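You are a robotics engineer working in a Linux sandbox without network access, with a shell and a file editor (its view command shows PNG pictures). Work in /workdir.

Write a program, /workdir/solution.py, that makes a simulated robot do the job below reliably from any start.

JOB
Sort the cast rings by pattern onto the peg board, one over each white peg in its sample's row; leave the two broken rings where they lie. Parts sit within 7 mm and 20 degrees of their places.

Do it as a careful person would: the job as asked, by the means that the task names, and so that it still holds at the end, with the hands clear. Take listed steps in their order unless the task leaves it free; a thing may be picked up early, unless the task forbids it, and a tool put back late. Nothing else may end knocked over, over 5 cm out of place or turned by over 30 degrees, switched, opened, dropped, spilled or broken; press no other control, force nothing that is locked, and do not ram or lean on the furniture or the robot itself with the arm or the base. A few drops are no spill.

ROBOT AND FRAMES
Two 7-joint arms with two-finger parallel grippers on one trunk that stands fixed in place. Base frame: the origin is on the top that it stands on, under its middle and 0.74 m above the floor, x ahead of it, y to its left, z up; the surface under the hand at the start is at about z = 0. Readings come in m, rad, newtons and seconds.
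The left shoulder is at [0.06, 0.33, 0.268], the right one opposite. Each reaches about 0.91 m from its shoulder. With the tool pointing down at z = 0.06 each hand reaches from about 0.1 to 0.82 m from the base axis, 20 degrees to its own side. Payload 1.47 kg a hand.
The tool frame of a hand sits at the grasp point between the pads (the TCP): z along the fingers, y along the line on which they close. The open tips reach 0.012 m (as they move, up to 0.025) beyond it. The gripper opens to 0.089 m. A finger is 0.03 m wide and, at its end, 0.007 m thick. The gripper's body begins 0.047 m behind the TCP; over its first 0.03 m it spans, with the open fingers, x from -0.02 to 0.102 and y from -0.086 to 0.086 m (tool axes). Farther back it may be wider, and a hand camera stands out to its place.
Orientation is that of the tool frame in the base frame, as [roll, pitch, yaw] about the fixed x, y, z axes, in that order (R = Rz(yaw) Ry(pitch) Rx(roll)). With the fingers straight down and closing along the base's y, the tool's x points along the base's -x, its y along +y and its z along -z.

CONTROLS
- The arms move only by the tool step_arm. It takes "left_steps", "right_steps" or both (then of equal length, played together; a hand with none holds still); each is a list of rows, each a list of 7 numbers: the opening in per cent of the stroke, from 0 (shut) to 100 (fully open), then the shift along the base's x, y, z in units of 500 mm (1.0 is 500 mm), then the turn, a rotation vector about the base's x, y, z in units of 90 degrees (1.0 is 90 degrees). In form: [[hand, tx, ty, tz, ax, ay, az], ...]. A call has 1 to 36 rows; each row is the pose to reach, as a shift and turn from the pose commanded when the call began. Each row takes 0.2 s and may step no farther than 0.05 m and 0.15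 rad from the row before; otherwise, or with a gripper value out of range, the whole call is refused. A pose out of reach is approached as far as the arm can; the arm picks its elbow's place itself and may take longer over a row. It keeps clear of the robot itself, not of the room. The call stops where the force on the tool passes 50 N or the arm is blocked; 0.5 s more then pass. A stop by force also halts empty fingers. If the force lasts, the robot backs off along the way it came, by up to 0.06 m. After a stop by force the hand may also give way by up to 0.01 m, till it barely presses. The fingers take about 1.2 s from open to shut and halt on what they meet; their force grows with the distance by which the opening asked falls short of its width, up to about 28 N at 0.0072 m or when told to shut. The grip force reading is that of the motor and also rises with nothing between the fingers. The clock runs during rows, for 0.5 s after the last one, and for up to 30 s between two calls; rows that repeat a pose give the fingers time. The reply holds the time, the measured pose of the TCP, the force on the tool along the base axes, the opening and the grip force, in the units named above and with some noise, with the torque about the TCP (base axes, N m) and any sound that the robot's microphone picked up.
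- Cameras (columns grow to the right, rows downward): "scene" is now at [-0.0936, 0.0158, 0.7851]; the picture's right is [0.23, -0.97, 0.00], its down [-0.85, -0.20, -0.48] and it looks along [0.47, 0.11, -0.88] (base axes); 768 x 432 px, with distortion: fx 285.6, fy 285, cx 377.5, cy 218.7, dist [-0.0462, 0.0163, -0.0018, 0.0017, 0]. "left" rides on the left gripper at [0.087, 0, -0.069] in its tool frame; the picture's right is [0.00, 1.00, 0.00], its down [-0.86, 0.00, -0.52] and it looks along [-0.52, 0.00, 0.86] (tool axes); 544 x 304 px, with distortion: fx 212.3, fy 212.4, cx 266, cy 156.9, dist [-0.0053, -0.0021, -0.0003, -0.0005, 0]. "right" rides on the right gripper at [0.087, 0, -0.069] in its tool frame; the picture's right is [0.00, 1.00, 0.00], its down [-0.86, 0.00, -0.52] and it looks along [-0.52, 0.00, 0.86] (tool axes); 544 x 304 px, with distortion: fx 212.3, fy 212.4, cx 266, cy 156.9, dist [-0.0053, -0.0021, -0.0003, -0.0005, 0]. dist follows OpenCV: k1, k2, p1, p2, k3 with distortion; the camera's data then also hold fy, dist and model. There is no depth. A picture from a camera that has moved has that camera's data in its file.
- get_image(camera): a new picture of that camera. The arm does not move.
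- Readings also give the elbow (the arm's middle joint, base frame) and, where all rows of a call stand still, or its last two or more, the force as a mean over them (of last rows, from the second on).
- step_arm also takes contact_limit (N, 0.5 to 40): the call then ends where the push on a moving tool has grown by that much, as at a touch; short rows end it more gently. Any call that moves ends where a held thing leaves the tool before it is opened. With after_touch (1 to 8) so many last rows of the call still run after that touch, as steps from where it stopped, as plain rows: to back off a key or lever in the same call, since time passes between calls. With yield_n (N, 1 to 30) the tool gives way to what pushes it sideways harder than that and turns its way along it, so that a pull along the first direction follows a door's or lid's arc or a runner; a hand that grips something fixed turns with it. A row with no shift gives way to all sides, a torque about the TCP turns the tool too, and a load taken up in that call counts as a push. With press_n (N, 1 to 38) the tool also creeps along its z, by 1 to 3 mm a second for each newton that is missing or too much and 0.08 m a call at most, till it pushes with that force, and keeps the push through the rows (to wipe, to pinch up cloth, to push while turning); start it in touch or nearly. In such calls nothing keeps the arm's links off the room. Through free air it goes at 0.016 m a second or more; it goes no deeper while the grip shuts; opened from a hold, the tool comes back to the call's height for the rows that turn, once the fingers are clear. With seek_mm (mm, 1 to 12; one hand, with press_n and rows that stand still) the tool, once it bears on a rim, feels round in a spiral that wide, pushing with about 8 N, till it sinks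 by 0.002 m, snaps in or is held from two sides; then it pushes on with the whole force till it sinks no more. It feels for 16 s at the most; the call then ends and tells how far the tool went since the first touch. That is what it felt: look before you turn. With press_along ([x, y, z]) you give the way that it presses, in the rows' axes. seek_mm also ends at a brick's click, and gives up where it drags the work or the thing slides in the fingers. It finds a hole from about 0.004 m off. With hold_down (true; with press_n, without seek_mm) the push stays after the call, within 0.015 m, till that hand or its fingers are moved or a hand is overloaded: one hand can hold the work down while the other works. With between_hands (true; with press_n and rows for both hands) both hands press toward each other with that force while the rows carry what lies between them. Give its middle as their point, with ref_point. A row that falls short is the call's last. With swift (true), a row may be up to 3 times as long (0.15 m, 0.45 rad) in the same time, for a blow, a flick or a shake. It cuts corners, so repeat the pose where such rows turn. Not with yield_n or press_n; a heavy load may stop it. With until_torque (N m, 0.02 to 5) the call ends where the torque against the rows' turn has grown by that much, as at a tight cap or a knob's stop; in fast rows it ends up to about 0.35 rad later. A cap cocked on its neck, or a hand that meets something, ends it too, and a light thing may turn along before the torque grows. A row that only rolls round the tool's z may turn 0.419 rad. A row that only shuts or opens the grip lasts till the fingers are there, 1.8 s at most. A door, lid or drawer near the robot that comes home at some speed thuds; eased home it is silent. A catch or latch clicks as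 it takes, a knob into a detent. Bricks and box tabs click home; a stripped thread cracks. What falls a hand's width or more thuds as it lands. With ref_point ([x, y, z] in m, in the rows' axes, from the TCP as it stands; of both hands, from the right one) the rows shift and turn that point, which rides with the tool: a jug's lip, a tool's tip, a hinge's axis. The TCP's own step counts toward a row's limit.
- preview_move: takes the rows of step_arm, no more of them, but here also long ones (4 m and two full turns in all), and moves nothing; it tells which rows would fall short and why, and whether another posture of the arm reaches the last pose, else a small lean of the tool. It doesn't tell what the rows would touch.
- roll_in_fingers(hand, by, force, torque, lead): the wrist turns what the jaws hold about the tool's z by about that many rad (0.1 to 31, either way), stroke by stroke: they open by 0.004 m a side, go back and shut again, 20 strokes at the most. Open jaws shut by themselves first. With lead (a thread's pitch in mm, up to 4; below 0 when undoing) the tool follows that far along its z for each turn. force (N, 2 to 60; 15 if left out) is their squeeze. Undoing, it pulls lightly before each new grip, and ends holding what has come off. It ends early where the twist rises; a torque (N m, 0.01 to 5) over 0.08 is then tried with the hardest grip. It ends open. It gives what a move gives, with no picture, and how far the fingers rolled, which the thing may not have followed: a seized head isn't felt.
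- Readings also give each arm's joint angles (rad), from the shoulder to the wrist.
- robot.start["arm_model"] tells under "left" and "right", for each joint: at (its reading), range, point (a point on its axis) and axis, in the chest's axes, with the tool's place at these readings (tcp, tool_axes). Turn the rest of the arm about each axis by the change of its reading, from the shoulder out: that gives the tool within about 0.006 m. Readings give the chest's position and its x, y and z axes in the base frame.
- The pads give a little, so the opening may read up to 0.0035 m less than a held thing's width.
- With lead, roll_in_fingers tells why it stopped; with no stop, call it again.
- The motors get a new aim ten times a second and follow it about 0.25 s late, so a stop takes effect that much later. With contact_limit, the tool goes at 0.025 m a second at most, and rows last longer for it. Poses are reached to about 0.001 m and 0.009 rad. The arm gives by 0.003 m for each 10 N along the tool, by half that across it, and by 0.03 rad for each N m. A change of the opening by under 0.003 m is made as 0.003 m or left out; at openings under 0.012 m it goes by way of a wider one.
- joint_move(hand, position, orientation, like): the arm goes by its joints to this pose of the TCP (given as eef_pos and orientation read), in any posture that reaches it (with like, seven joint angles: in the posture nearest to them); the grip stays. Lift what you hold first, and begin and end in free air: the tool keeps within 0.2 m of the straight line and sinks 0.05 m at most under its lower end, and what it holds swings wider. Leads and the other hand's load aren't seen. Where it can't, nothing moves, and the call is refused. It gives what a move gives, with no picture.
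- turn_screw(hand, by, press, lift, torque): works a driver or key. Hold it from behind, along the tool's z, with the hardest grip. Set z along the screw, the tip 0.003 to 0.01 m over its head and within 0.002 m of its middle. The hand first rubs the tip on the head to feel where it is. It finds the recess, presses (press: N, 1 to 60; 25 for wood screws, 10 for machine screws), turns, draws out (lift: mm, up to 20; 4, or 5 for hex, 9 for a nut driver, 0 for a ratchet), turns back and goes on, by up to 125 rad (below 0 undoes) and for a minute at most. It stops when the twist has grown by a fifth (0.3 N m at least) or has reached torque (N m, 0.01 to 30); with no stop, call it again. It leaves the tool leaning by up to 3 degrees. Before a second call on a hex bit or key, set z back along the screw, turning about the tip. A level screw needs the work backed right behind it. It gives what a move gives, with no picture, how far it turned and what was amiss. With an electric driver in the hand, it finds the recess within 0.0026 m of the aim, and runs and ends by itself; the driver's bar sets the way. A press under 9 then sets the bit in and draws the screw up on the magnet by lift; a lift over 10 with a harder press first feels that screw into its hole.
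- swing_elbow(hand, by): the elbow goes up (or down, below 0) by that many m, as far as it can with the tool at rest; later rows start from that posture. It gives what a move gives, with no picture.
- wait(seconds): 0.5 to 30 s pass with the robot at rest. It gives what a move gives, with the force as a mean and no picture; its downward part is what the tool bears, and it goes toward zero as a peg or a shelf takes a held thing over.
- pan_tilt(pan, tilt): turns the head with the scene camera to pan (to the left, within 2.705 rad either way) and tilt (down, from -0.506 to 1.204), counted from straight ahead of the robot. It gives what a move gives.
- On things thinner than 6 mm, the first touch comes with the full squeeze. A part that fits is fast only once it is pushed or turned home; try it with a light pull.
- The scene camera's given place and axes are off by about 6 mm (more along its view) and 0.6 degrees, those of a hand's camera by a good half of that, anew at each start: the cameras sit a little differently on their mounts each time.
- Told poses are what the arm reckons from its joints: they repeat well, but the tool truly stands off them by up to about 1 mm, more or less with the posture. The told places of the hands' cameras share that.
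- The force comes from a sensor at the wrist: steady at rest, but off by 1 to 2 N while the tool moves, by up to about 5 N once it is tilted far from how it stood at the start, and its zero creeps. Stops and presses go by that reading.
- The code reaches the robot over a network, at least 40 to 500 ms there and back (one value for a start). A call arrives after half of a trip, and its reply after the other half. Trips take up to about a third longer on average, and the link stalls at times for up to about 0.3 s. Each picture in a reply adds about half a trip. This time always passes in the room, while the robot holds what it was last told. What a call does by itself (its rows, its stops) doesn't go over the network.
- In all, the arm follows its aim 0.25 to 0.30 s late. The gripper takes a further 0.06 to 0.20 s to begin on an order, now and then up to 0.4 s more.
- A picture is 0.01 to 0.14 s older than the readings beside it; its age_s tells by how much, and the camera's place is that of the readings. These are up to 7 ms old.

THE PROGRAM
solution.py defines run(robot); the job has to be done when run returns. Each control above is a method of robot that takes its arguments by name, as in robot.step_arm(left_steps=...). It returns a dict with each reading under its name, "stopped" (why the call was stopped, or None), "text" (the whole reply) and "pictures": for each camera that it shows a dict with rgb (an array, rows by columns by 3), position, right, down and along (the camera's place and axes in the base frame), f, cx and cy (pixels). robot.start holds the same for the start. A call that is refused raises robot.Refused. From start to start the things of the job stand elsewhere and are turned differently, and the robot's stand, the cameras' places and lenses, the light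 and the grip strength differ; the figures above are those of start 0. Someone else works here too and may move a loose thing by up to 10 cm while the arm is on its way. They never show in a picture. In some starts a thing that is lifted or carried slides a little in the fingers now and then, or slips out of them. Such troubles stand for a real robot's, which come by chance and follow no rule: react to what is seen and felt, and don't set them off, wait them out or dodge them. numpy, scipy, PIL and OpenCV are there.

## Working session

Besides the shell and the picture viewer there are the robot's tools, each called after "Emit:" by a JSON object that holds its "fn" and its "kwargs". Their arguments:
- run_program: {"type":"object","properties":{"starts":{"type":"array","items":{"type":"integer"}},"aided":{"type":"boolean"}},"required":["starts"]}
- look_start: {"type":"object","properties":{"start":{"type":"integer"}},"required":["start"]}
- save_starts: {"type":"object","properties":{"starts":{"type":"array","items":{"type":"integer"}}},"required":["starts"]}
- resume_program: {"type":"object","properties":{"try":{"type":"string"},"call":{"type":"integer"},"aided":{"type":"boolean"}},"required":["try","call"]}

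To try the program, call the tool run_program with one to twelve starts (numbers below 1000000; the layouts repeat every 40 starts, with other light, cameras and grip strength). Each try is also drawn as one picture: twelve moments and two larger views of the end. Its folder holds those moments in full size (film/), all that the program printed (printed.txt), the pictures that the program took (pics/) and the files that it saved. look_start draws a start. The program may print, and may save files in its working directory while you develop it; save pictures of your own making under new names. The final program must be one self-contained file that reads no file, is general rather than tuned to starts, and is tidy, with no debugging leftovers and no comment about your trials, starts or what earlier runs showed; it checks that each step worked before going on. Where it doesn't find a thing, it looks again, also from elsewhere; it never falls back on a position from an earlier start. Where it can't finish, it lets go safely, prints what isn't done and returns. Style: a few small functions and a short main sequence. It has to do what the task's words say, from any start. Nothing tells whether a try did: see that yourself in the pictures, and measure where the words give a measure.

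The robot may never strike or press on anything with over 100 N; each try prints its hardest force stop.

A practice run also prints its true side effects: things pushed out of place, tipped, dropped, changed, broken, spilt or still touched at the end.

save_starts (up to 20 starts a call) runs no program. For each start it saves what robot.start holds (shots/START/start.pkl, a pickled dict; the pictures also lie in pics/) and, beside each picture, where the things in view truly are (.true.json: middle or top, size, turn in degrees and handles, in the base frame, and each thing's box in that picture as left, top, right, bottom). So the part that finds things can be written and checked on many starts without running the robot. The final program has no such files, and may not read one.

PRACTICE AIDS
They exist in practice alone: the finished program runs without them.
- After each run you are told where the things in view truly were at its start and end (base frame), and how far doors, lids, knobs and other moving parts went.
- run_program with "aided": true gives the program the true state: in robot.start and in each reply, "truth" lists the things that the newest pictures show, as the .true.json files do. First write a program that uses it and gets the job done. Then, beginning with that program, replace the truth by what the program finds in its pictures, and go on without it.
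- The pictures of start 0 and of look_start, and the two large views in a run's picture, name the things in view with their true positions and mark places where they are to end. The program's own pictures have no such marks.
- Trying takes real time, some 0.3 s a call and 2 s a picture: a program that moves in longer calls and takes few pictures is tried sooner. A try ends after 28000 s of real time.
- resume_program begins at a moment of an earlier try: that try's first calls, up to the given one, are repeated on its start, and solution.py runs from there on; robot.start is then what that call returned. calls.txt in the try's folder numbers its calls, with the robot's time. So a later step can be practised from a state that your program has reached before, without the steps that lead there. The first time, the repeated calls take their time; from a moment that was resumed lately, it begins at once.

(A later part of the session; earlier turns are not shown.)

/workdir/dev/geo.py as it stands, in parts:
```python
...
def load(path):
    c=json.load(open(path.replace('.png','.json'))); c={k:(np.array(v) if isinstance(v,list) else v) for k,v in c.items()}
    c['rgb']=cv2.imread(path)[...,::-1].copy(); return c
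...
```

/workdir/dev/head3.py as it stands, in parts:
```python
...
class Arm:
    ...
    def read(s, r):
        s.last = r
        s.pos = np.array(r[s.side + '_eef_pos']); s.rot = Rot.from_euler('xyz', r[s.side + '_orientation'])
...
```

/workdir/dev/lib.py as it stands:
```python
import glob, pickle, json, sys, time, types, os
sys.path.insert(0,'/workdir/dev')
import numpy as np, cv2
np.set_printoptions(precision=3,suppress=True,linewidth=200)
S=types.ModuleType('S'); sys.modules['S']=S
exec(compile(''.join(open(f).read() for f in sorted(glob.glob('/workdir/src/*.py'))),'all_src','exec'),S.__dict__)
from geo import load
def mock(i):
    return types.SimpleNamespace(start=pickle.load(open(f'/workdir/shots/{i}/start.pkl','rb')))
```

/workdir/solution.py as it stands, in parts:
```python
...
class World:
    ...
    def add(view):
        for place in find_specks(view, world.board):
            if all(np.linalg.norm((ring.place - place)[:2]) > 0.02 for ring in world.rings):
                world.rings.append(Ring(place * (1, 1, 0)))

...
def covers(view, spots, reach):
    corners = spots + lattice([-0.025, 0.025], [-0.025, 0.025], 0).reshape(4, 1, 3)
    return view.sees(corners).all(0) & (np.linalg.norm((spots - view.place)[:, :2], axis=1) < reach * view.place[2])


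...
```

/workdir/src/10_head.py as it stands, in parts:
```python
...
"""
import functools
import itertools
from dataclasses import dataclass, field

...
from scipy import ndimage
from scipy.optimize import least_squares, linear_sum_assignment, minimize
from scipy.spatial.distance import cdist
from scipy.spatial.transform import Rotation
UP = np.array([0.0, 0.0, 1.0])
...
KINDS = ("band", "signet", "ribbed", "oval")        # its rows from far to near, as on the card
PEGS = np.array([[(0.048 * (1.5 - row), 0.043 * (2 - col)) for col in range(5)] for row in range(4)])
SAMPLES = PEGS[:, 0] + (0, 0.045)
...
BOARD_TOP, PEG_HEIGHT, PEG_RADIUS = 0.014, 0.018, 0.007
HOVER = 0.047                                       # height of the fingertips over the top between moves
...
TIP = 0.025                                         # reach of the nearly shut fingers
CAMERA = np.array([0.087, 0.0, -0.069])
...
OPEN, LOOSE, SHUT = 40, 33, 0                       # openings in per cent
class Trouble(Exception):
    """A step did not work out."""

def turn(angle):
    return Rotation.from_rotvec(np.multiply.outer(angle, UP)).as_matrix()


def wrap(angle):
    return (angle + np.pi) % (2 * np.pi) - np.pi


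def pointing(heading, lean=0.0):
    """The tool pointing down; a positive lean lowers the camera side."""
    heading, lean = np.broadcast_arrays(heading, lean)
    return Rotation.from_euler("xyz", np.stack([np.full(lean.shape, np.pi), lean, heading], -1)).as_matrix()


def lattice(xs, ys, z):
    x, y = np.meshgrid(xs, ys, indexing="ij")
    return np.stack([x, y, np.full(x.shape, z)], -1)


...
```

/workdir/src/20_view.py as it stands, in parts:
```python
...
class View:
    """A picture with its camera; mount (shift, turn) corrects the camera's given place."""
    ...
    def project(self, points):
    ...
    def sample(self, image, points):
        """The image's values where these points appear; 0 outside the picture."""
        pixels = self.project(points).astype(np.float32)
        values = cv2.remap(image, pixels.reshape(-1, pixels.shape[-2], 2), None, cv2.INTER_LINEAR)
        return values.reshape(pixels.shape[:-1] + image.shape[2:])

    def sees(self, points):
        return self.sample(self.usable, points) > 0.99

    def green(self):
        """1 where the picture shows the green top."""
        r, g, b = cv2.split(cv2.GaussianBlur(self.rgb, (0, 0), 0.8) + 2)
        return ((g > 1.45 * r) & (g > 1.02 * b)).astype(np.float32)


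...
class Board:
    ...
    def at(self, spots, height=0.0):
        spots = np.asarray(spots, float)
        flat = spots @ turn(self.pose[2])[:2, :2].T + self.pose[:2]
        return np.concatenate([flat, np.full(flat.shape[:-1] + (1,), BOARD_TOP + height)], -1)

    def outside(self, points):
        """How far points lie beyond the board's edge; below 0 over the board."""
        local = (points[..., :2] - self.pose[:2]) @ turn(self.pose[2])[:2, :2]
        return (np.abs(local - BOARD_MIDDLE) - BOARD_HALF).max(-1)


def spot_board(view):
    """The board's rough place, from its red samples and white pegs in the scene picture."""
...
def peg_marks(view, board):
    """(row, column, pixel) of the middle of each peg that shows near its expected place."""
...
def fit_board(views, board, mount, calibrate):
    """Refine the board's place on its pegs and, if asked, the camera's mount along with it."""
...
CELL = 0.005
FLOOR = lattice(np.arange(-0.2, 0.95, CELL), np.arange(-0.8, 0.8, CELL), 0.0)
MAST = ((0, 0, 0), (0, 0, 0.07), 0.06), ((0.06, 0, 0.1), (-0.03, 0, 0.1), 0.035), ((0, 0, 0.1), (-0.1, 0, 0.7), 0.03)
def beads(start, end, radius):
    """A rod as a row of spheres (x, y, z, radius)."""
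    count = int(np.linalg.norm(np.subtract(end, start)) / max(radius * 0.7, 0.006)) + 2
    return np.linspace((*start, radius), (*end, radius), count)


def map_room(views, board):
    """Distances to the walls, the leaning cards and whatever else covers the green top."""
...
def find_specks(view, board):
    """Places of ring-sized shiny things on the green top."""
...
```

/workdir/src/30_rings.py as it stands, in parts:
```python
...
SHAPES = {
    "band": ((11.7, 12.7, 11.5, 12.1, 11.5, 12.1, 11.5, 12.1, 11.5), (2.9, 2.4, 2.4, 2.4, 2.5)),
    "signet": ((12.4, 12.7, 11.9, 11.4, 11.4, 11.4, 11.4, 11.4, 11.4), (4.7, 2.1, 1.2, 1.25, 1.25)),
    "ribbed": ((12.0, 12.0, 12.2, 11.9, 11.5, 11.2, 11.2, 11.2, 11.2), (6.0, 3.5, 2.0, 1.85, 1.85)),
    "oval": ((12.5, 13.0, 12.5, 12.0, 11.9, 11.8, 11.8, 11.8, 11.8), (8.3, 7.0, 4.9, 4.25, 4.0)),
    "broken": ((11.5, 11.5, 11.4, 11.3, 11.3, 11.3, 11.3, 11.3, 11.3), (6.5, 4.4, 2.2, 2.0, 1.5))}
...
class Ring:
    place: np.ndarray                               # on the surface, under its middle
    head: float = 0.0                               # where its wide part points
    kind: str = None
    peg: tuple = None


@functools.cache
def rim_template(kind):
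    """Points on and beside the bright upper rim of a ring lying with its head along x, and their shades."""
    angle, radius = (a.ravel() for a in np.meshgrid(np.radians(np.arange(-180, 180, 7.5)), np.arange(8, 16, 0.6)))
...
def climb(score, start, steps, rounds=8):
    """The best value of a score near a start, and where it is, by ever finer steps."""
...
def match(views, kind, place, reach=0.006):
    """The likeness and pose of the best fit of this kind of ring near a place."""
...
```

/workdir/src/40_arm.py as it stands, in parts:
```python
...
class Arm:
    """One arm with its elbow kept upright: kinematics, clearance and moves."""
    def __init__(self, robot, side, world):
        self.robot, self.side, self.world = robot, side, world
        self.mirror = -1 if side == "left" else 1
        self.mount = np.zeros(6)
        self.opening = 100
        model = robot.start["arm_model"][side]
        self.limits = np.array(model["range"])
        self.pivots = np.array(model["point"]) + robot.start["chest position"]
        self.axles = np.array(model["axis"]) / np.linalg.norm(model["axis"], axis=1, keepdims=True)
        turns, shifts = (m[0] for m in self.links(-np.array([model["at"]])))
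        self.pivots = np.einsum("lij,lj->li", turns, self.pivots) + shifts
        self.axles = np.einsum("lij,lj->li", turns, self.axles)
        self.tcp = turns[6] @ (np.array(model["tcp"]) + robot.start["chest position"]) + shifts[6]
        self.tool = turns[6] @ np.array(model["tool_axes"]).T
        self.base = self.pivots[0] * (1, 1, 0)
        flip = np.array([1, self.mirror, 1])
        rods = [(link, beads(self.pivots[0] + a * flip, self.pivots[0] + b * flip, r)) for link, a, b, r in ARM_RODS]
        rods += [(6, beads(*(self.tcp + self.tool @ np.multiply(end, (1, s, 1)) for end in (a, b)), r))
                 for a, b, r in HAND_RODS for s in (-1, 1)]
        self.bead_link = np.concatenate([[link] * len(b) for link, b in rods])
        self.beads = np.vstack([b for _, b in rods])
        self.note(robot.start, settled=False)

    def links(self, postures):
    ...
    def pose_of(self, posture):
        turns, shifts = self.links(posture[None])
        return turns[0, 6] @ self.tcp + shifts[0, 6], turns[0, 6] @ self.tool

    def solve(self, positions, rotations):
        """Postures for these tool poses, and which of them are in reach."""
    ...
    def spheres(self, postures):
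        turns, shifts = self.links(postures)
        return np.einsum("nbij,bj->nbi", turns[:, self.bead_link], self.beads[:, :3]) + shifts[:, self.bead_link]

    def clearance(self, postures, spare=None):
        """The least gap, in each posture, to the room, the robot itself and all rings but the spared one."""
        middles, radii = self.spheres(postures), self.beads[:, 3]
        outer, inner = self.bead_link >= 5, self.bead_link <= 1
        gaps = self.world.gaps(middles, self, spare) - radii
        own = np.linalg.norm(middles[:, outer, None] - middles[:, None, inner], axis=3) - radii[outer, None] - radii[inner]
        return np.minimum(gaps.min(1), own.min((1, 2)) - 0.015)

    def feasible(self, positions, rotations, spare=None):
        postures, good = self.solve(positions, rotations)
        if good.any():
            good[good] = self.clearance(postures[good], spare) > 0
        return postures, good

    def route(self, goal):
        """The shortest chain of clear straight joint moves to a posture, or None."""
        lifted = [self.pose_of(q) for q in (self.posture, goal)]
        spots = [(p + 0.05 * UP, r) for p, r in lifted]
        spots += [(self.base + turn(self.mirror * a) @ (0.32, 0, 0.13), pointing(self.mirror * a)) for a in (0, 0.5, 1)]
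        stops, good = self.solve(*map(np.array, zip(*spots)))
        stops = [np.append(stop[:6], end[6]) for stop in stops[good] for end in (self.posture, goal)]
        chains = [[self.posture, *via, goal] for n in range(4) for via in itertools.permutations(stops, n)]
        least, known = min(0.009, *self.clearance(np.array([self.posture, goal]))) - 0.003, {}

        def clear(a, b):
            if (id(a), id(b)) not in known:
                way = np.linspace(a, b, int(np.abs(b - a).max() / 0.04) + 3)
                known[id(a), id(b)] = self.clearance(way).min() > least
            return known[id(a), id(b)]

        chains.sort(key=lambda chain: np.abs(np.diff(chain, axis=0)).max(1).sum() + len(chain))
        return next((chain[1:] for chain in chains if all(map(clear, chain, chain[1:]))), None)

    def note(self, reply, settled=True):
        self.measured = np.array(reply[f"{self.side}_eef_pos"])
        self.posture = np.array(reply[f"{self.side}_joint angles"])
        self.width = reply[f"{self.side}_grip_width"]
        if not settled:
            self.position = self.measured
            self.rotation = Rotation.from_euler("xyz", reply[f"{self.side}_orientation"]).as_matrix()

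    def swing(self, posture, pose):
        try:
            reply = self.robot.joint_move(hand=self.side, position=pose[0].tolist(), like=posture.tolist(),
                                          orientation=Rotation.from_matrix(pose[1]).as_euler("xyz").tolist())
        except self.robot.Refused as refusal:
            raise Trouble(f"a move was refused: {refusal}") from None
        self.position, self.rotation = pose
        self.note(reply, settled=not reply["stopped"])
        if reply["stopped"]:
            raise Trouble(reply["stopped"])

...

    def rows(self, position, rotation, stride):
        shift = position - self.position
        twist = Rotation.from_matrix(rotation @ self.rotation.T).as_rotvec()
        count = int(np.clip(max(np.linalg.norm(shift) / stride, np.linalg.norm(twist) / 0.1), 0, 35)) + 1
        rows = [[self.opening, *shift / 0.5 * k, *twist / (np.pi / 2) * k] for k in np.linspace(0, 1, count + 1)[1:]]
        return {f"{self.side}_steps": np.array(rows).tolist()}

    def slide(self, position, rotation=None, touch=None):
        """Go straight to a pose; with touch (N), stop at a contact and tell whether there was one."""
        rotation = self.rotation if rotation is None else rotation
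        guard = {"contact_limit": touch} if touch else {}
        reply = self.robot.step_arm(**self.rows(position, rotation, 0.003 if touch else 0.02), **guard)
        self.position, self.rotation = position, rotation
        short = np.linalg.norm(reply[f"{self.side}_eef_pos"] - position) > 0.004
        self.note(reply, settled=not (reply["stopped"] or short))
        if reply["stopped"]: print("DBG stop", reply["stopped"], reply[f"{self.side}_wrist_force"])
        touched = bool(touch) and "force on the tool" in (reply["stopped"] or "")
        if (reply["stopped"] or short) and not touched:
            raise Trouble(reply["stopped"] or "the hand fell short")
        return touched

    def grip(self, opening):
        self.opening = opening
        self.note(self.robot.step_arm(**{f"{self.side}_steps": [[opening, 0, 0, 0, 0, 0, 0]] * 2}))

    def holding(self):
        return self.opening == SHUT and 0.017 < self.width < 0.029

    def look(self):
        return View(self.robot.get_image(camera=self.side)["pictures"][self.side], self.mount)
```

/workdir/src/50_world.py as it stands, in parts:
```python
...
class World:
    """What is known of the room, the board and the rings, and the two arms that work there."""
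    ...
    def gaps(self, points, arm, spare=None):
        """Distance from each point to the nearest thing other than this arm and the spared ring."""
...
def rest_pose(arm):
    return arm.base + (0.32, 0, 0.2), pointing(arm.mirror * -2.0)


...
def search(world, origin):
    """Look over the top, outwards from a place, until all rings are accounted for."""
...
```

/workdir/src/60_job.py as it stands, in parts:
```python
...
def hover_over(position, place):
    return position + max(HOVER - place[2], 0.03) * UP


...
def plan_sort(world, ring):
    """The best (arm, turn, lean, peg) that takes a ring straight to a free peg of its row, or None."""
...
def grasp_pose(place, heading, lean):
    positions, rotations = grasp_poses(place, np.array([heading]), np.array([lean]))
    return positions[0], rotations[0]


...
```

View /workdir/dev/v1.png

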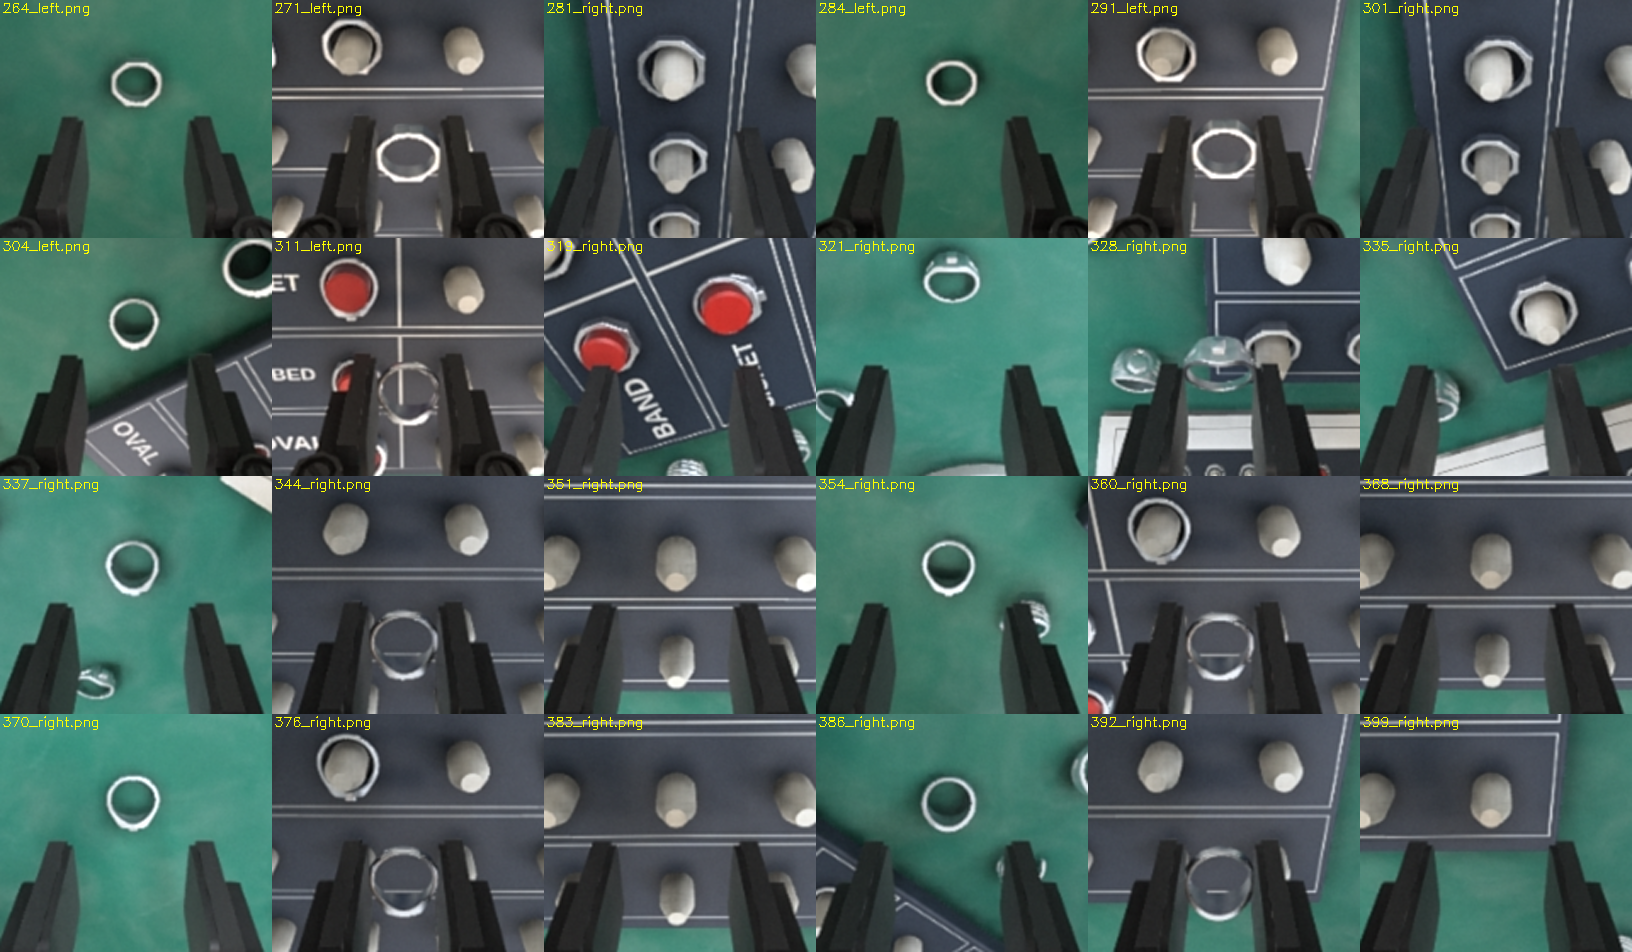

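```bash
cd /workdir && cat > dev/sim.py <<'E'
# kinematic stand-in for planner tests
from lib import *
import re
from scipy.spatial.transform import Rotation
class Bot:
    Refused=KeyError
    def __init__(s,i): s.start=mock(i).start; s.n=0; s.dist=0
    def reply(s,a,q):
        p,R=a.pose_of(q)
        return {f'{a.side}_eef_pos':p,f'{a.side}_joint angles':q,f'{a.side}_grip_width':0.022,f'{a.side}_orientation':Rotation.from_matrix(R).as_euler('xyz'),'stopped':None}
    def joint_move(s,hand,position,like,orientation):
        a=s.w.arms[hand=='right']; s.n+=1; s.dist+=np.abs(a.posture-like).max()
        return s.reply(a,np.array(like))
def world(i,run=None):
    b=Bot(i); w=S.World(b); b.w=w
    views=[S.View(p,hand=n!='scene') for n,p in b.start['pictures'].items()]
    w.board=S.spot_board(S.View(b.start['pictures']['scene'],hand=False))
    if run:
        views+=[S.View(load(f),hand='scene' not in f) for f in sorted(glob.glob(run+'/pics/*.png'))[3:60]]
        m=re.search(r'DBG board \[(.*?)\]',open(run+'/printed.txt').read()); w.board=S.Board(np.array(m.group(1).split(),float))
    w.room=S.map_room(views,w.board)
    th={tuple(t['centre']):t for f in glob.glob(f'/workdir/shots/{i}/pics/*.true.json') for t in json.load(open(f))['things']}
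    w.rings=[S.Ring(np.array([*c[:2],0]),np.radians(t['yaw']),t['name'].split()[1]) for c,t in th.items()]
    for a in w.arms:
        p,R=S.rest_pose(a); a.swing(a.solve(p[None],R[None])[0][0],(p,R))
    return w
E
cat > dev/a.py <<'E'
from sim import *
w=world(5,'runs/012_start5')
for ring in w.rings:
    t=time.time(); plan=S.plan_sort(w,ring)
    if plan is None: print('none',ring); continue
    arm,tw,lean,peg=plan
    p,R=S.grasp_pose(ring.place,ring.head+tw,lean); p=S.hover_over(p,ring.place)
    q=arm.solve(p[None],R[None])[0][0]
    way=arm.route(q)
    print(ring.kind,ring.place,arm.side,round(np.degrees(tw)),lean,peg,q,arm.clearance(q[None]),None if way is None else len(way),round(time.time()-t,2))
    if way is None:
        print(arm.posture, arm.clearance(np.linspace(arm.posture,q,20)))
        for k in np.linspace(arm.posture,q,8):
            g=w.gaps(arm.spheres(k[None]),arm)[0]-arm.beads[:,3]; j=g.argmin(); print(k,g[j].round(3),arm.bead_link[j],arm.spheres(k[None])[0,j])
E
python dev/a.py
```

```text
DBG walls 0.6900000000000008 0.485000000000001
band [0.487 0.314 0.   ] left 180 0.0 (0, 0) [ 0.038  0.124  0.     2.393 -0.     0.625  2.289] [0.011] 1 0.29
none Ring(place=array([0.162, 0.265, 0.   ]), head=np.float64(1.7802358370342162), kind='band', peg=None)
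band [0.161 0.178 0.   ] right 0 0.2 (0, 0) [1.337 0.448 0.    1.881 0.147 0.977 0.564] [0.005] 1 0.29
band [0.409 0.182 0.   ] left 0 0.0 (0, 0) [ 0.401 -0.013  0.     2.566 -0.     0.588  0.646] [0.011] 1 0.27
band [0.517 0.205 0.   ] left 180 0.0 (0, 0) [ 0.267  0.25   0.     2.217 -0.     0.675  2.484] [0.011] 1 0.25
signet [0.177 0.12  0.   ] right 180 0.0 (1, 0) [ 1.316  0.226  0.     2.252 -0.     0.664  0.671] [0.011] 1 0.21
signet [ 0.452 -0.405  0.   ] right 180 0.0 (1, 4) [-0.189  0.045  0.     2.495 -0.     0.601  1.626] [0.011] 1 0.19
signet [ 0.276 -0.398  0.   ] right 0 0.2 (1, 4) [-0.316 -0.439  0.     2.921  0.022  0.859  0.069] [0.011] 1 0.2
signet [ 0.452 -0.327  0.   ] right 180 0.0 (1, 4) [ 0.007  0.024  0.     2.521 -0.     0.596 -1.913] [0.011] 1 0.24
signet [0.296 0.129 0.   ] left 180 0.0 (1, 0) [ 0.706 -0.235  0.     2.802 -0.     0.575  1.718] [0.011] 1 0.19
ribbed [ 0.349 -0.262  0.   ] right 180 0.0 (2, 4) [ 0.231 -0.283  0.     2.845 -0.     0.579  1.104] [0.011] 1 0.19
ribbed [0.411 0.133 0.   ] left 0 0.0 (2, 0) [ 0.512  0.054  0.     2.484 -0.     0.604 -1.792] [0.011] 1 0.22
ribbed [ 0.225 -0.304  0.   ] left 0 0.0 (2, 4) [ 1.316  0.802  0.     1.323 -0.     1.017 -1.564] [0.002] None 1.65
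[ 0.    -0.489  0.     2.584 -0.     1.046  2.   ] [ 0.011  0.011  0.011  0.011  0.011  0.011  0.011  0.011  0.011  0.011  0.011  0.011  0.011  0.011  0.011 -0.021 -0.01  -0.037 -0.028  0.002]
[ 0.    -0.489  0.     2.584 -0.     1.046  2.   ] 0.011 0 [0.06  0.33  0.268]
[ 0.188 -0.304  0.     2.404 -0.     1.042  1.491] 0.011 0 [0.06  0.33  0.268]
[ 0.376 -0.12   0.     2.224 -0.     1.038  0.982] 0.011 0 [0.06  0.33  0.268]
[ 0.564  0.064  0.     2.044 -0.     1.034  0.473] 0.011 0 [0.06  0.33  0.268]
[ 0.752  0.249  0.     1.863 -0.     1.029 -0.036] 0.011 0 [0.06  0.33  0.268]
[ 0.94   0.433  0.     1.683 -0.     1.025 -0.545] 0.011 0 [0.06  0.33  0.268]
[ 1.128  0.618  0.     1.503 -0.     1.021 -1.055] -0.02 5 [ 0.326 -0.231  0.269]
[ 1.316  0.802  0.     1.323 -0.     1.017 -1.564] 0.002 6 [ 0.141 -0.327  0.142]
ribbed [ 0.376 -0.322  0.   ] right 180 0.0 (2, 4) [ 0.025 -0.213  0.     2.782 -0.     0.573 -2.366] [0.011] 1 0.24
none Ring(place=array([ 0.148, -0.255,  0.   ]), head=np.float64(-1.7627825445142729), kind='oval', peg=None)
oval [ 0.433 -0.252  0.   ] right 0 0.0 (3, 4) [ 0.206 -0.007  0.     2.56  -0.     0.589 -2.709] [0.011] 1 0.21
```

```bash
cd /workdir && cat > src/50_world.py <<'E'
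# ---------------------------------------------------------------- the workplace

class World:
    """What is known of the room, the board and the rings, and the two arms that work there."""

    def __init__(self, robot):
        self.robot = robot
        self.room = self.board = None
        self.rings = []
        self.views = [View(picture, hand=name != "scene") for name, picture in robot.start["pictures"].items()]
        self.arms = [Arm(robot, side, self) for side in ("left", "right")]

    def gaps(self, points, arm, spare=None):
        """Distance from each point to the nearest thing other than this arm and the spared ring."""
        cells = (points - FLOOR[0, 0]) / CELL
        gaps = ndimage.map_coordinates(self.room, np.moveaxis(cells, -1, 0), order=1, mode="nearest") - CELL / 2
        gaps = np.minimum(gaps, np.maximum(self.board.outside(points), points[..., 2] - BOARD_TOP))
        gaps = np.minimum(gaps, points[..., 2])
        other = self.other(arm)
        spheres = [np.column_stack([other.spheres(other.rest_posture[None])[0], other.beads[:, 3] + 0.02])]
        spheres += [beads(*rod) for rod in MAST] + [beads(a.base, a.base + 0.12 * UP, 0.052) for a in self.arms]
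        pegs = self.board.at(np.vstack([*PEGS, SAMPLES]), PEG_HEIGHT - PEG_RADIUS)
        spheres.append(np.column_stack([pegs, np.full(len(pegs), PEG_RADIUS + 0.001)]))
        spheres += [(*ring.place + 0.007 * UP, 0.0135) for ring in self.rings if ring is not spare]
        spheres = np.vstack(spheres)
        return np.minimum(gaps, (cdist(points.reshape(-1, 3), spheres[:, :3]) - spheres[:, 3]).min(1).reshape(gaps.shape))

    def other(self, arm):
        return self.arms[arm is self.arms[0]]

    def arms_for(self, place):
        return sorted(self.arms, key=lambda arm: np.linalg.norm(arm.base - place))


def vantages(world, place, distance, sides, avoid):
    """Arms and tool poses that show a place from above, one for each side (a tangent), the handiest first."""
    scales = (1, 1.25, 0.6 if distance > 0.2 else 1.6)
    heading, lean, scale = np.array(list(itertools.product(np.arange(0, 6.2, np.pi / 8), (0, -0.3, 0.3), scales))).T
    rotations = pointing(heading, lean)
    for arm in world.arms_for(world.other(world.arms[0]).position * 0 + place):
        cost, poses = 4 * np.abs(np.log(scale)) + 2 * np.abs(lean), []
        if avoid is not None:
            cost += 2 * np.cos(heading - avoid) ** 2
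        for side in sides:
            sight = rotations @ (-0.2, side, 1) * (distance * scale[:, None])
            poses.append(place - sight - rotations @ CAMERA)
            postures, good = arm.feasible(poses[-1], rotations)
            good &= world.gaps(place - sight * np.linspace(0.3, 1, 8)[:, None, None], arm).min(0) > 0.008
            cost += np.where(good, 0.2 * np.abs(postures - arm.posture).max(1), np.inf)
        for best in np.argsort(cost)[:min(4, np.isfinite(cost).sum())]:
            yield arm, [(positions[best], rotations[best]) for positions in poses]


def look_at(world, place, distance, sides=(0.0,), avoid=None):
    """Pictures of a place from about this distance; none where no camera gets there."""
    for arm, poses in vantages(world, place, distance, sides, avoid):
        with contextlib.suppress(NoWay):
            return [arm.look(pose) for pose in poses]
    return []


def sight_board(world):
    """Find the board roughly with the scene camera."""
    for pan in (0.0, 0.3, -0.3):
        world.robot.pan_tilt(pan=pan, tilt=1.1)
        world.views.append(View(world.robot.get_image(camera="scene")["pictures"]["scene"], hand=False))
        board = spot_board(world.views[-1])
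        if board:
            return board
    raise Trouble("the board is not in sight")


def board_views(arm):
    """Pictures of the pegs from several sides."""
    board, views = arm.world.board, []
    for heading, offset in itertools.product((np.pi, arm.mirror * np.pi / 2, 0), (0.06, -0.06)):
        with contextlib.suppress(NoWay):
            views.append(arm.look((board.at((-0.02, offset), 0.13), pointing(board.pose[2] + heading))))
    return views


def prepare(world):
    """Clear the view, find the board, calibrate the hand cameras on it and map the room."""
    for arm in world.arms:
        arm.grip(OPEN)
        arm.swing(arm.rest_posture, arm.rest)
    world.board = sight_board(world)
    world.room = map_room(world.views, world.board)
    shots = []
    for arm in world.arms:
        views = board_views(arm)
        world.board, arm.mount = fit_board(views, world.board, arm.mount, calibrate=True)
        shots += views
    world.views += shots
    world.room = map_room(world.views, world.board)
    return shots


def identify(world, ring):
    """Tell a ring's pattern and pose from close by; forget it if none is there."""
    views, avoid = [], None
    for _ in range(2):
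        views += look_at(world, ring.place + 0.006 * UP, 0.115, (-0.37, 0.37), avoid)
        if not views:
            break
        fits = sorted(((*match(views, kind, ring.place), kind) for kind in SHAPES), key=lambda fit: -fit[0])
        (score, pose, kind), runner_up = fits[0], fits[1][0]
        print("DBG identify", ring.place, kind, round(score, 2), round(score - runner_up, 2), pose)
        ring.place, ring.head, ring.kind = pose[:3], pose[3], kind if score > 0.7 else None
        if score > 0.82 and score - runner_up > 0.05:
            break
        avoid = np.arctan2(views[0].axes[1, 1], views[0].axes[1, 0])
    if ring.kind is None:
        world.rings.remove(ring)


def sweep(world, origin, views):
    """These pictures and then new ones, outwards from a place, till all of the top is seen twice over."""
    yield from views
    for reach in (1.2, 0.5):
        spots = lattice(np.arange(0.04, 0.72, 0.04), np.arange(-0.48, 0.52, 0.04), 0).reshape(-1, 3)
        spots = spots[np.argsort(np.linalg.norm(spots - origin, axis=1))]
        spots = spots[(world.board.outside(spots) > 0.01) & (world.gaps(spots + 0.08 * UP, world.arms[0]) > 0.01)]
        while True:
            for view in views:
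                spots = spots[~view.covers(spots, reach)]
            if not len(spots):
                break
            views, spots = look_at(world, spots[0], 0.26), spots[1:]
            print("DBG sweep", reach, len(spots), len(world.rings))
            world.views += views
            yield from views


def take_stock(world, origin, views=()):
    """Search until all whole rings are known, and tell what each new one is."""
    def identify_new():
        new = [ring for ring in world.rings if ring.kind is None]
        if new:
            world.room = map_room(world.views, world.board)
        for ring in sorted(new, key=lambda ring: np.arctan2(ring.place[1], ring.place[0] - 0.3)):
            identify(world, ring)

    for view in sweep(world, origin, views):
        for place in find_specks(view, world.board):
            if all(np.linalg.norm((ring.place - place)[:2]) > 0.018 for ring in world.rings):
                world.rings.append(Ring(place * (1, 1, 0)))
        if len(world.rings) >= 22:
            identify_new()
            if sum(ring.kind in KINDS for ring in world.rings) >= 20:
                return
    identify_new()


E
sed -i 's/world.arms_for(world.other(world.arms\[0\]).position \* 0 + place)/world.arms_for(place)/' src/50_world.py
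cat > src/60_job.py <<'E'
# ---------------------------------------------------------------- the job

def grasp_poses(place, headings, leans):
    """Tool poses with the fingertips, or their lower corners, just above the surface beside a ring."""
    rotations = pointing(headings, leans)
    tips = np.multiply.outer(np.sign(leans), (0.012, 0, 0)) + TIP * UP
    lift = np.multiply.outer(0.001 + 0.003 * np.abs(np.sin(leans)), UP)
    return place + lift - (rotations @ tips[..., None])[..., 0], rotations


def rise(place):
    """The shift from a grasp at this place up to the height for moving on."""
    return max(HOVER - place[2], 0.03) * UP


def workable(arm, place, headings, leans, spare):
    """Postures above a place, and whether the hand can go down to it from there."""
    positions, rotations = grasp_poses(place, headings, leans)
    postures, good = arm.feasible(positions + rise(place), rotations)
    if good.any():
        good[good] = arm.feasible(positions[good] + 0.002 * UP, rotations[good], spare)[1]
    return postures, good


def plans(world, ring, targets, awkward):
    """Ways (arm, turn from the head, lean, target) to carry a ring to one of the targets, the easiest first."""
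    twists, leans = (a.ravel() for a in np.meshgrid(np.radians(np.arange(0, 360, 15)), (0, 0.2, -0.2, 0.4, -0.4, 0.55, -0.55)))
    askew = np.abs(np.sin(4 * twists)) + np.abs(np.sin(twists)) / 4 if ring.kind == "band" else 2 * np.abs(np.sin(twists))
    costs = askew + 4 * np.abs(leans)
    usual = np.flatnonzero(awkward | (costs < 1.4))
    for arm in world.arms_for(ring.place):
        above, good = workable(arm, ring.place, ring.head + twists[usual], leans[usual], ring)
        best = np.flatnonzero(good)[np.argsort(costs[usual][good])[:8]]
        ways, above, found = usual[best], above[best], []
        for target in targets if len(ways) else []:
            over, good = workable(arm, target.place, target.head + twists[ways], leans[ways], ring)
            efforts = costs[ways] + 0.1 * np.abs(over - above).max(1) + 3 * np.linalg.norm(target.place - ring.place)
            found += [(efforts[i], ways[i], above[i], over[i], target) for i in np.flatnonzero(good)]
        for _, way, start, end, target in sorted(found, key=lambda plan: plan[0])[:5]:
            if arm.route(start, end):
                yield arm, twists[way], leans[way], target


def free_pegs(world, ring):
    """The ring as it would sit on each free peg of its row, facing the robot like the samples."""
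    pegs = [(KINDS.index(ring.kind), col) for col in range(5)]
    return [Ring(world.board.at(PEGS[peg]), world.board.pose[2] + np.pi, ring.kind, peg)
            for peg in pegs if all(other.peg != peg for other in world.rings if other is not ring)]


def open_ground(world, ring):
    """The ring as it would lie at nearby places with room all round."""
    spots = lattice(np.arange(0.12, 0.5, 0.03), np.arange(-0.36, 0.37, 0.03), 0).reshape(-1, 3)
    roomy = (world.gaps(spots + 0.04 * UP, world.arms[0], ring) > 0.036) & (world.board.outside(spots) > 0.04)
    roomy &= cdist(spots, [arm.base for arm in world.arms]).min(1) > 0.24
    roomy &= np.linalg.norm(spots - ring.place, axis=1) > 0.04
    spots = spots[roomy][np.argsort(np.linalg.norm(spots[roomy] - ring.place, axis=1))]
    return [Ring(spot, ring.head + twist, ring.kind) for spot in spots[:12] for twist in (0, 0.7, -0.7)]


def take(arm, ring, twist, lean):
    """Pick a ring up, after a last look at it."""
    position, rotation = grasp_poses(ring.place, ring.head + twist, lean)
    view = arm.look((position + rise(ring.place), rotation))
    score, pose = climb(functools.partial(likeness, [view], ring.kind), ring.pose(), (0.0007, 0.0007, 0, 0))
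    print("DBG take", arm.side, ring.kind, ring.place, round(np.degrees(twist)), lean, "score", round(score, 2), (pose[:2] - ring.place[:2]) * 1000)
    arm.world.rings.remove(ring)
    if score < 0.55:
        raise Trouble("the ring is no longer where it was")
    position += pose[:3] - ring.place
    arm.slide(position + 0.02 * UP)
    if arm.slide(position, touch=3) and arm.measured[2] > position[2] + 0.003:
        raise Trouble("something is under the fingers")
    arm.grip(SHUT)
    if not arm.holding():
        raise Trouble(f"the fingers missed the ring {arm.width}")
    arm.slide(position + rise(ring.place))
    if not arm.holding():
        raise Trouble("the ring slipped out")


def aim(arm, target, position, rotation):
    """The shift that brings the held ring over its peg, from a look at both."""
    back = turn(np.arctan2(rotation[1, 0], rotation[0, 0])) @ (-0.025, 0.0215, 0) + rise(target.place)
    view = arm.look((position + back, rotation))
    held = target.pose() + (*back, 0)
    score, pose = climb(functools.partial(likeness, [view], target.kind), held, (0.001, 0.001, 0, 0.1))
    marks = {(r, c): pixel - view.project(arm.world.board.at(PEGS[r, c], 0.0085)) for r, c, pixel in peg_marks(view, arm.world.board)}
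    print("DBG held", target.peg, round(score, 2), (pose - held) * (1000, 1000, 1000, 57), "marks", len(marks), marks.get(target.peg), "w", arm.width)
    return np.zeros(3)


def put(arm, target, twist, lean):
    """Carry the held ring to its target, lower it, let go and rise."""
    position, rotation = grasp_poses(target.place, target.head + twist, lean)
    if target.peg:
        position += aim(arm, target, position, rotation)
        arm.slide(position + rise(target.place))
    else:
        arm.travel(position + rise(target.place), rotation)
    if arm.holding() and arm.slide(position, touch=3) and arm.measured[2] > position[2] + 0.012:
        arm.slide(position + rise(target.place))
        raise Trouble("the ring met something on its way down")
    print("DBG put", (arm.measured - position) * 1000)
    if not arm.holding():
        raise Trouble("the ring slipped out")
    arm.grip(LOOSE)
    arm.slide(position + rise(target.place))
    arm.grip(OPEN)
    arm.world.rings.append(target)


def carry(world, ring, targets, awkward=False):
    """Move a ring to one of the targets and return that one; None if there is no way."""
    for arm, twist, lean, target in plans(world, ring, targets, awkward):
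        try:
            take(arm, ring, twist, lean)
        except NoWay:
            continue
        try:
            put(arm, target, twist, lean)
        except Trouble:
            if arm.holding():
                put(arm, Ring(ring.place, ring.head), twist, lean)
            raise
        return target
    return None


def check_pegs(world, rings):
    """See that these rings sit on their pegs; forget those that do not."""
    while rings:
        views = look_at(world, rings[0].place + 0.006 * UP, 0.16)
        shown = [ring for ring in rings if ring is rings[0] or views and views[0].covers(ring.place[None], 0.42)[0]]
        for ring in shown if views else []:
            score, pose = match(views, ring.kind, ring.place, 0.003)
            print("DBG seated", ring.peg, round(score, 2), (pose[:2] - ring.place[:2]) * 1000, np.degrees(wrap(pose[3] - ring.head)).round())
            if score < 0.5:
                world.rings.remove(ring)
        rings = [ring for ring in rings if ring not in shown]


def sort_ring(world, ring):
    """Bring a ring to a peg of its row or, where it is awkward to reach, first to open ground."""
    placed = carry(world, ring, free_pegs(world, ring))
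    if placed:
        return check_pegs(world, [placed])
    moved = carry(world, ring, open_ground(world, ring), awkward=True)
    if not moved:
        ring.setbacks += 1
        raise Trouble("no hand gets at the ring")
    identify(world, moved)


def withdraw(arm):
    """Open the fingers and lift them off whatever they are near."""
    if arm.opening != OPEN:
        arm.grip(OPEN)
    if arm.position[2] < HOVER + TIP - 0.008:
        arm.slide(arm.position * (1, 1, 0) + (HOVER + TIP) * UP)


def next_ring(world):
    loose = [ring for ring in world.rings if ring.kind in KINDS and not ring.peg and ring.setbacks < 2]
    return min(loose, key=lambda ring: (ring.setbacks, KINDS.index(ring.kind)), default=None)


def sort_all(world):
    for _ in range(60):
        ring, known = next_ring(world), len(world.rings)
        try:
            if ring:
                sort_ring(world, ring)
            else:
                check_pegs(world, [ring for ring in world.rings if ring.peg])
                if len(world.rings) == known:
                    return
        except Trouble as trouble:
            print(f"Looking again: {trouble}.")
        busy = max(world.arms, key=lambda arm: np.linalg.norm(arm.position - arm.rest[0]))
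        origin = busy.position * (1, 1, 0)
        withdraw(busy)
        if len(world.rings) < known:
            take_stock(world, origin)


def run(robot):
    np.set_printoptions(precision=4, suppress=True, linewidth=200) # DBG
    world = World(robot)
    try:
        views = prepare(world)
        take_stock(world, world.board.at((0, 0)), views)
        sort_all(world)
        for arm in world.arms:
            arm.travel(*arm.rest)
    except Trouble as trouble:
        print(f"Stopped: {trouble}.")
    for kind in KINDS:
        done = sum(ring.kind == kind and ring.peg is not None for ring in world.rings)
        print(f"{kind}: {done} of 5 rings on their pegs" + ("" if done == 5 else " - not done"))
E
python - <<'E'
p='/workdir/src/10_head.py'; s=open(p).read()
s=s.replace("import functools","import contextlib\nimport functools").replace("from dataclasses import dataclass, field","from dataclasses import dataclass")
s=s.replace("least_squares, linear_sum_assignment, minimize","least_squares")
s=s.replace('''def turn(angle)''','''class NoWay(Trouble):
    """The hand cannot be brought to a pose."""


def turn(angle)''')
open(p,'w').write(s)
p='/workdir/src/20_view.py'; s=open(p).read()
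s=s.replace('''    def green(self):''','''    def covers(self, spots, reach):
        """Whether each spot shows with room around it, from no more than this tangent off the vertical."""
        corners = spots + lattice([-0.02, 0.02], [-0.02, 0.02], 0).reshape(4, 1, 3)
        return self.sees(corners).all(0) & (np.linalg.norm((spots - self.place)[:, :2], axis=1) < reach * self.place[2])

    def green(self):''')
s=s.replace('''        pixels = self.project(points).astype(np.float32)
''','''        pixels = self.project(points).astype(np.float32)
        if not pixels.size:
            return np.zeros(pixels.shape[:-1])
''')
open(p,'w').write(s)
p='/workdir/src/30_rings.py'; s=open(p).read()
s=s.replace('''    peg: tuple = None
''','''    peg: tuple = None
    setbacks: int = 0

    def pose(self):
        return np.append(self.place, self.head)
''')
open(p,'w').write(s)
p='/workdir/src/40_arm.py'; s=open(p).read()
s=s.replace('''        self.note(robot.start, settled=False)
''','''        self.rest = self.base + (0.32, 0, 0.2), pointing(self.mirror * -2.0)
        self.rest_posture = self.solve(self.rest[0][None], self.rest[1][None])[0][0]
        self.note(robot.start, settled=False)
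''')
i=s.index('    def route'); j=s.index('    def note')
s=s[:i]+'''    def route(self, start, goal):
        """The shortest chain of clear straight joint moves between two postures, or None."""
        spots = [(p + lift * UP, r) for p, r in map(self.pose_of, (start, goal)) for lift in (0.02, 0.07)]
        spots += [(self.base + turn(self.mirror * a) @ (0.32, 0, 0.13), pointing(self.mirror * a)) for a in (0, 0.5, 1)]
        stops, good = self.solve(*map(np.array, zip(*spots)))
        stops = [start, goal] + [np.append(stop[:6], end[6]) for stop in stops[good] for end in (start, goal)]
        lengths = cdist(stops, stops, "chebyshev") + cdist(np.array(stops)[:, :6], np.array(stops)[:, :6]) + 0.5
        least, clear = min(0.009, *self.clearance(np.array([start, goal]))) - 0.003, set()
        while True:
            before, chain = dijkstra(lengths, indices=1, return_predecessors=True)[1], [0]
            while chain[-1] > 1 or len(chain) == 1:
                chain.append(before[chain[-1]])
            if chain[-1] < 0:
                return None
            for a, b in set(zip(chain, chain[1:])) - clear:
                way = np.linspace(stops[a], stops[b], int(np.abs(stops[b] - stops[a]).max() / 0.04) + 3)
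                if self.clearance(way).min() <= least:
                    lengths[a, b] = lengths[b, a] = np.inf
                    break
                clear.add((a, b))
            else:
                return [stops[i] for i in chain[1:]]

'''+s[j:]
i=s.index('    def swing'); j=s.index('    def rows')
s=s[:i]+'''    def swing(self, posture, pose=None, splits=2):
        """One straight joint move; in halves where the robot refuses it whole."""
        position, rotation = pose or self.pose_of(posture)
        try:
            reply = self.robot.joint_move(hand=self.side, position=position.tolist(), like=posture.tolist(),
                                          orientation=Rotation.from_matrix(rotation).as_euler("xyz").tolist())
        except self.robot.Refused as refusal:
            print("DBG refused", self.side, self.posture, posture, position, refusal)
            if not splits:
                raise NoWay(f"a move was refused: {refusal}") from None
            self.swing((self.posture + posture) / 2, None, splits - 1)
            return self.swing(posture, pose, splits - 1)
        self.position, self.rotation = position, rotation
        self.note(reply, settled=not reply["stopped"])
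        if np.abs(self.posture - posture).max() > 0.15: print("DBG posture off", self.posture, posture)
        if reply["stopped"]:
            print("DBG swing stop", self.measured, self.width)
            raise Trouble(reply["stopped"])

    def travel(self, position, rotation):
        """Go to a pose through free air, with the other arm at its rest."""
        other = self.world.other(self)
        if np.linalg.norm(other.position - other.rest[0]) > 0.01:
            other.travel(*other.rest)
        if np.allclose(self.position, position) and np.allclose(self.rotation, rotation):
            return
        goal, good = self.feasible(position[None], rotation[None])
        way = self.route(self.posture, goal[0]) if good[0] else None
        if way is None:
            raise NoWay("there is no clear way")
        for posture in way[:-1]:
            self.swing(posture)
        self.swing(goal[0], (position, rotation))

'''+s[j:]
s=s.replace('''    def look(self):
''','''    def look(self, pose):
        self.travel(*pose)
''')
s=s.replace('''        if reply["stopped"]: print("DBG stop", reply["stopped"], reply[f"{self.side}_wrist_force"])
''','''        if reply["stopped"]: print("DBG stop", reply["stopped"][:90], self.measured, self.width)
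''')
open(p,'w').write(s)
p='/workdir/src/10_head.py'; s=open(p).read()
s=s.replace("from scipy.spatial.distance","from scipy.sparse.csgraph import dijkstra\nfrom scipy.spatial.distance")
open(p,'w').write(s)
E
cat > dev/a.py <<'E'
from sim import *
import sim
w=world(5,'runs/012_start5')
for ring in w.rings:
    t=time.time(); plan=next(S.plans(w,ring,S.free_pegs(w,ring),False),None); tag='direct'
    if plan is None: plan=next(S.plans(w,ring,S.open_ground(w,ring),True),None); tag='reloc'
    if plan is None: print('none',ring); continue
    arm,tw,lean,tg=plan
    p,R=S.grasp_poses(ring.place,ring.head+tw,lean); p=p+S.rise(ring.place)
    q=arm.solve(p[None],R[None])[0][0]
    way=arm.route(arm.rest_posture,q)
    print(tag,ring.kind,ring.place,arm.side,round(np.degrees(tw)),lean,tg.peg or tg.place,q,arm.clearance(q[None]),None if way is None else len(way),round(time.time()-t,2))
E
sed -i 's/        p,R=S.rest_pose(a); a.swing.*/        a.swing(a.rest_posture,a.rest)/' dev/sim.py; python dev/a.py
```

```text
DBG walls 0.6900000000000008 0.485000000000001
direct band [0.487 0.314 0.   ] left 180 0.0 (0, 0) [ 0.038  0.124  0.     2.393 -0.     0.625  2.289] [0.031] 1 0.31
reloc band [0.162 0.265 0.   ] left 225 0.55 [0.27 0.21 0.  ] [ 0.572 -0.447  0.     2.946 -0.002  1.193 -0.003] [0.004] 1 0.51
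direct band [0.161 0.178 0.   ] right 0 0.2 (0, 0) [1.337 0.448 0.    1.881 0.147 0.977 0.564] [0.005] 1 0.13
direct band [0.409 0.182 0.   ] left 0 0.0 (0, 0) [ 0.401 -0.013  0.     2.566 -0.     0.588  0.646] [0.031] 1 0.15
direct band [0.517 0.205 0.   ] left 180 0.0 (0, 0) [ 0.267  0.25   0.     2.217 -0.     0.675  2.484] [0.031] 1 0.32
direct signet [0.177 0.12  0.   ] right 180 0.0 (1, 0) [ 1.316  0.226  0.     2.252 -0.     0.664  0.671] [0.031] 1 0.13
direct signet [ 0.452 -0.405  0.   ] right 180 0.0 (1, 4) [-0.189  0.045  0.     2.495 -0.     0.601  1.626] [0.031] 1 0.12
direct signet [ 0.276 -0.398  0.   ] right 0 0.2 (1, 4) [-0.316 -0.439  0.     2.921  0.022  0.859  0.069] [0.032] 1 0.11
direct signet [ 0.452 -0.327  0.   ] right 180 0.0 (1, 4) [ 0.007  0.024  0.     2.521 -0.     0.596 -1.913] [0.027] 1 0.17
direct signet [0.296 0.129 0.   ] left 180 0.0 (1, 0) [ 0.706 -0.235  0.     2.802 -0.     0.575  1.718] [0.031] 1 0.12
direct ribbed [ 0.349 -0.262  0.   ] right 180 0.0 (2, 4) [ 0.231 -0.283  0.     2.845 -0.     0.579  1.104] [0.031] 1 0.12
direct ribbed [0.411 0.133 0.   ] left 0 0.0 (2, 0) [ 0.512  0.054  0.     2.484 -0.     0.604 -1.792] [0.031] 1 0.14
reloc ribbed [ 0.225 -0.304  0.   ] right 180 0.4 [ 0.3 -0.3  0. ] [ 0.19  -0.456  0.     2.928 -0.032  1.069 -0.051] [0.032] 1 2.58
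direct ribbed [ 0.376 -0.322  0.   ] right 180 0.0 (2, 4) [ 0.025 -0.213  0.     2.782 -0.     0.573 -2.366] [0.031] 1 0.18
reloc oval [ 0.148 -0.255  0.   ] right 0 -0.55 [ 0.18 -0.12  0.  ] [ 1.043 -0.538  0.     3.009 -0.186  1.201  2.92 ] [0.027] 1 0.54
direct oval [ 0.433 -0.252  0.   ] right 0 0.0 (3, 4) [ 0.206 -0.007  0.     2.56  -0.     0.589 -2.709] [0.031] 1 0.14
```

```bash
cd /workdir && cat > dev/prelude.py <<'E'

import builtins, time as _t
_log = []
def print(*a):
    line = " ".join(str(x) for x in a)
    with open("debug.txt", "a") as f: f.write(line + "\n")
    if not line.startswith("DBG"): builtins.print(line[:200])
E
cat > dev/build.sh <<'E'
#!/bin/bash
cd /workdir; cat src/*.py dev/prelude.py "$@" > solution.py; python -c "import ast;ast.parse(open('solution.py').read())"
E
chmod +x dev/build.sh; dev/build.sh
```

```text
(no output)
```

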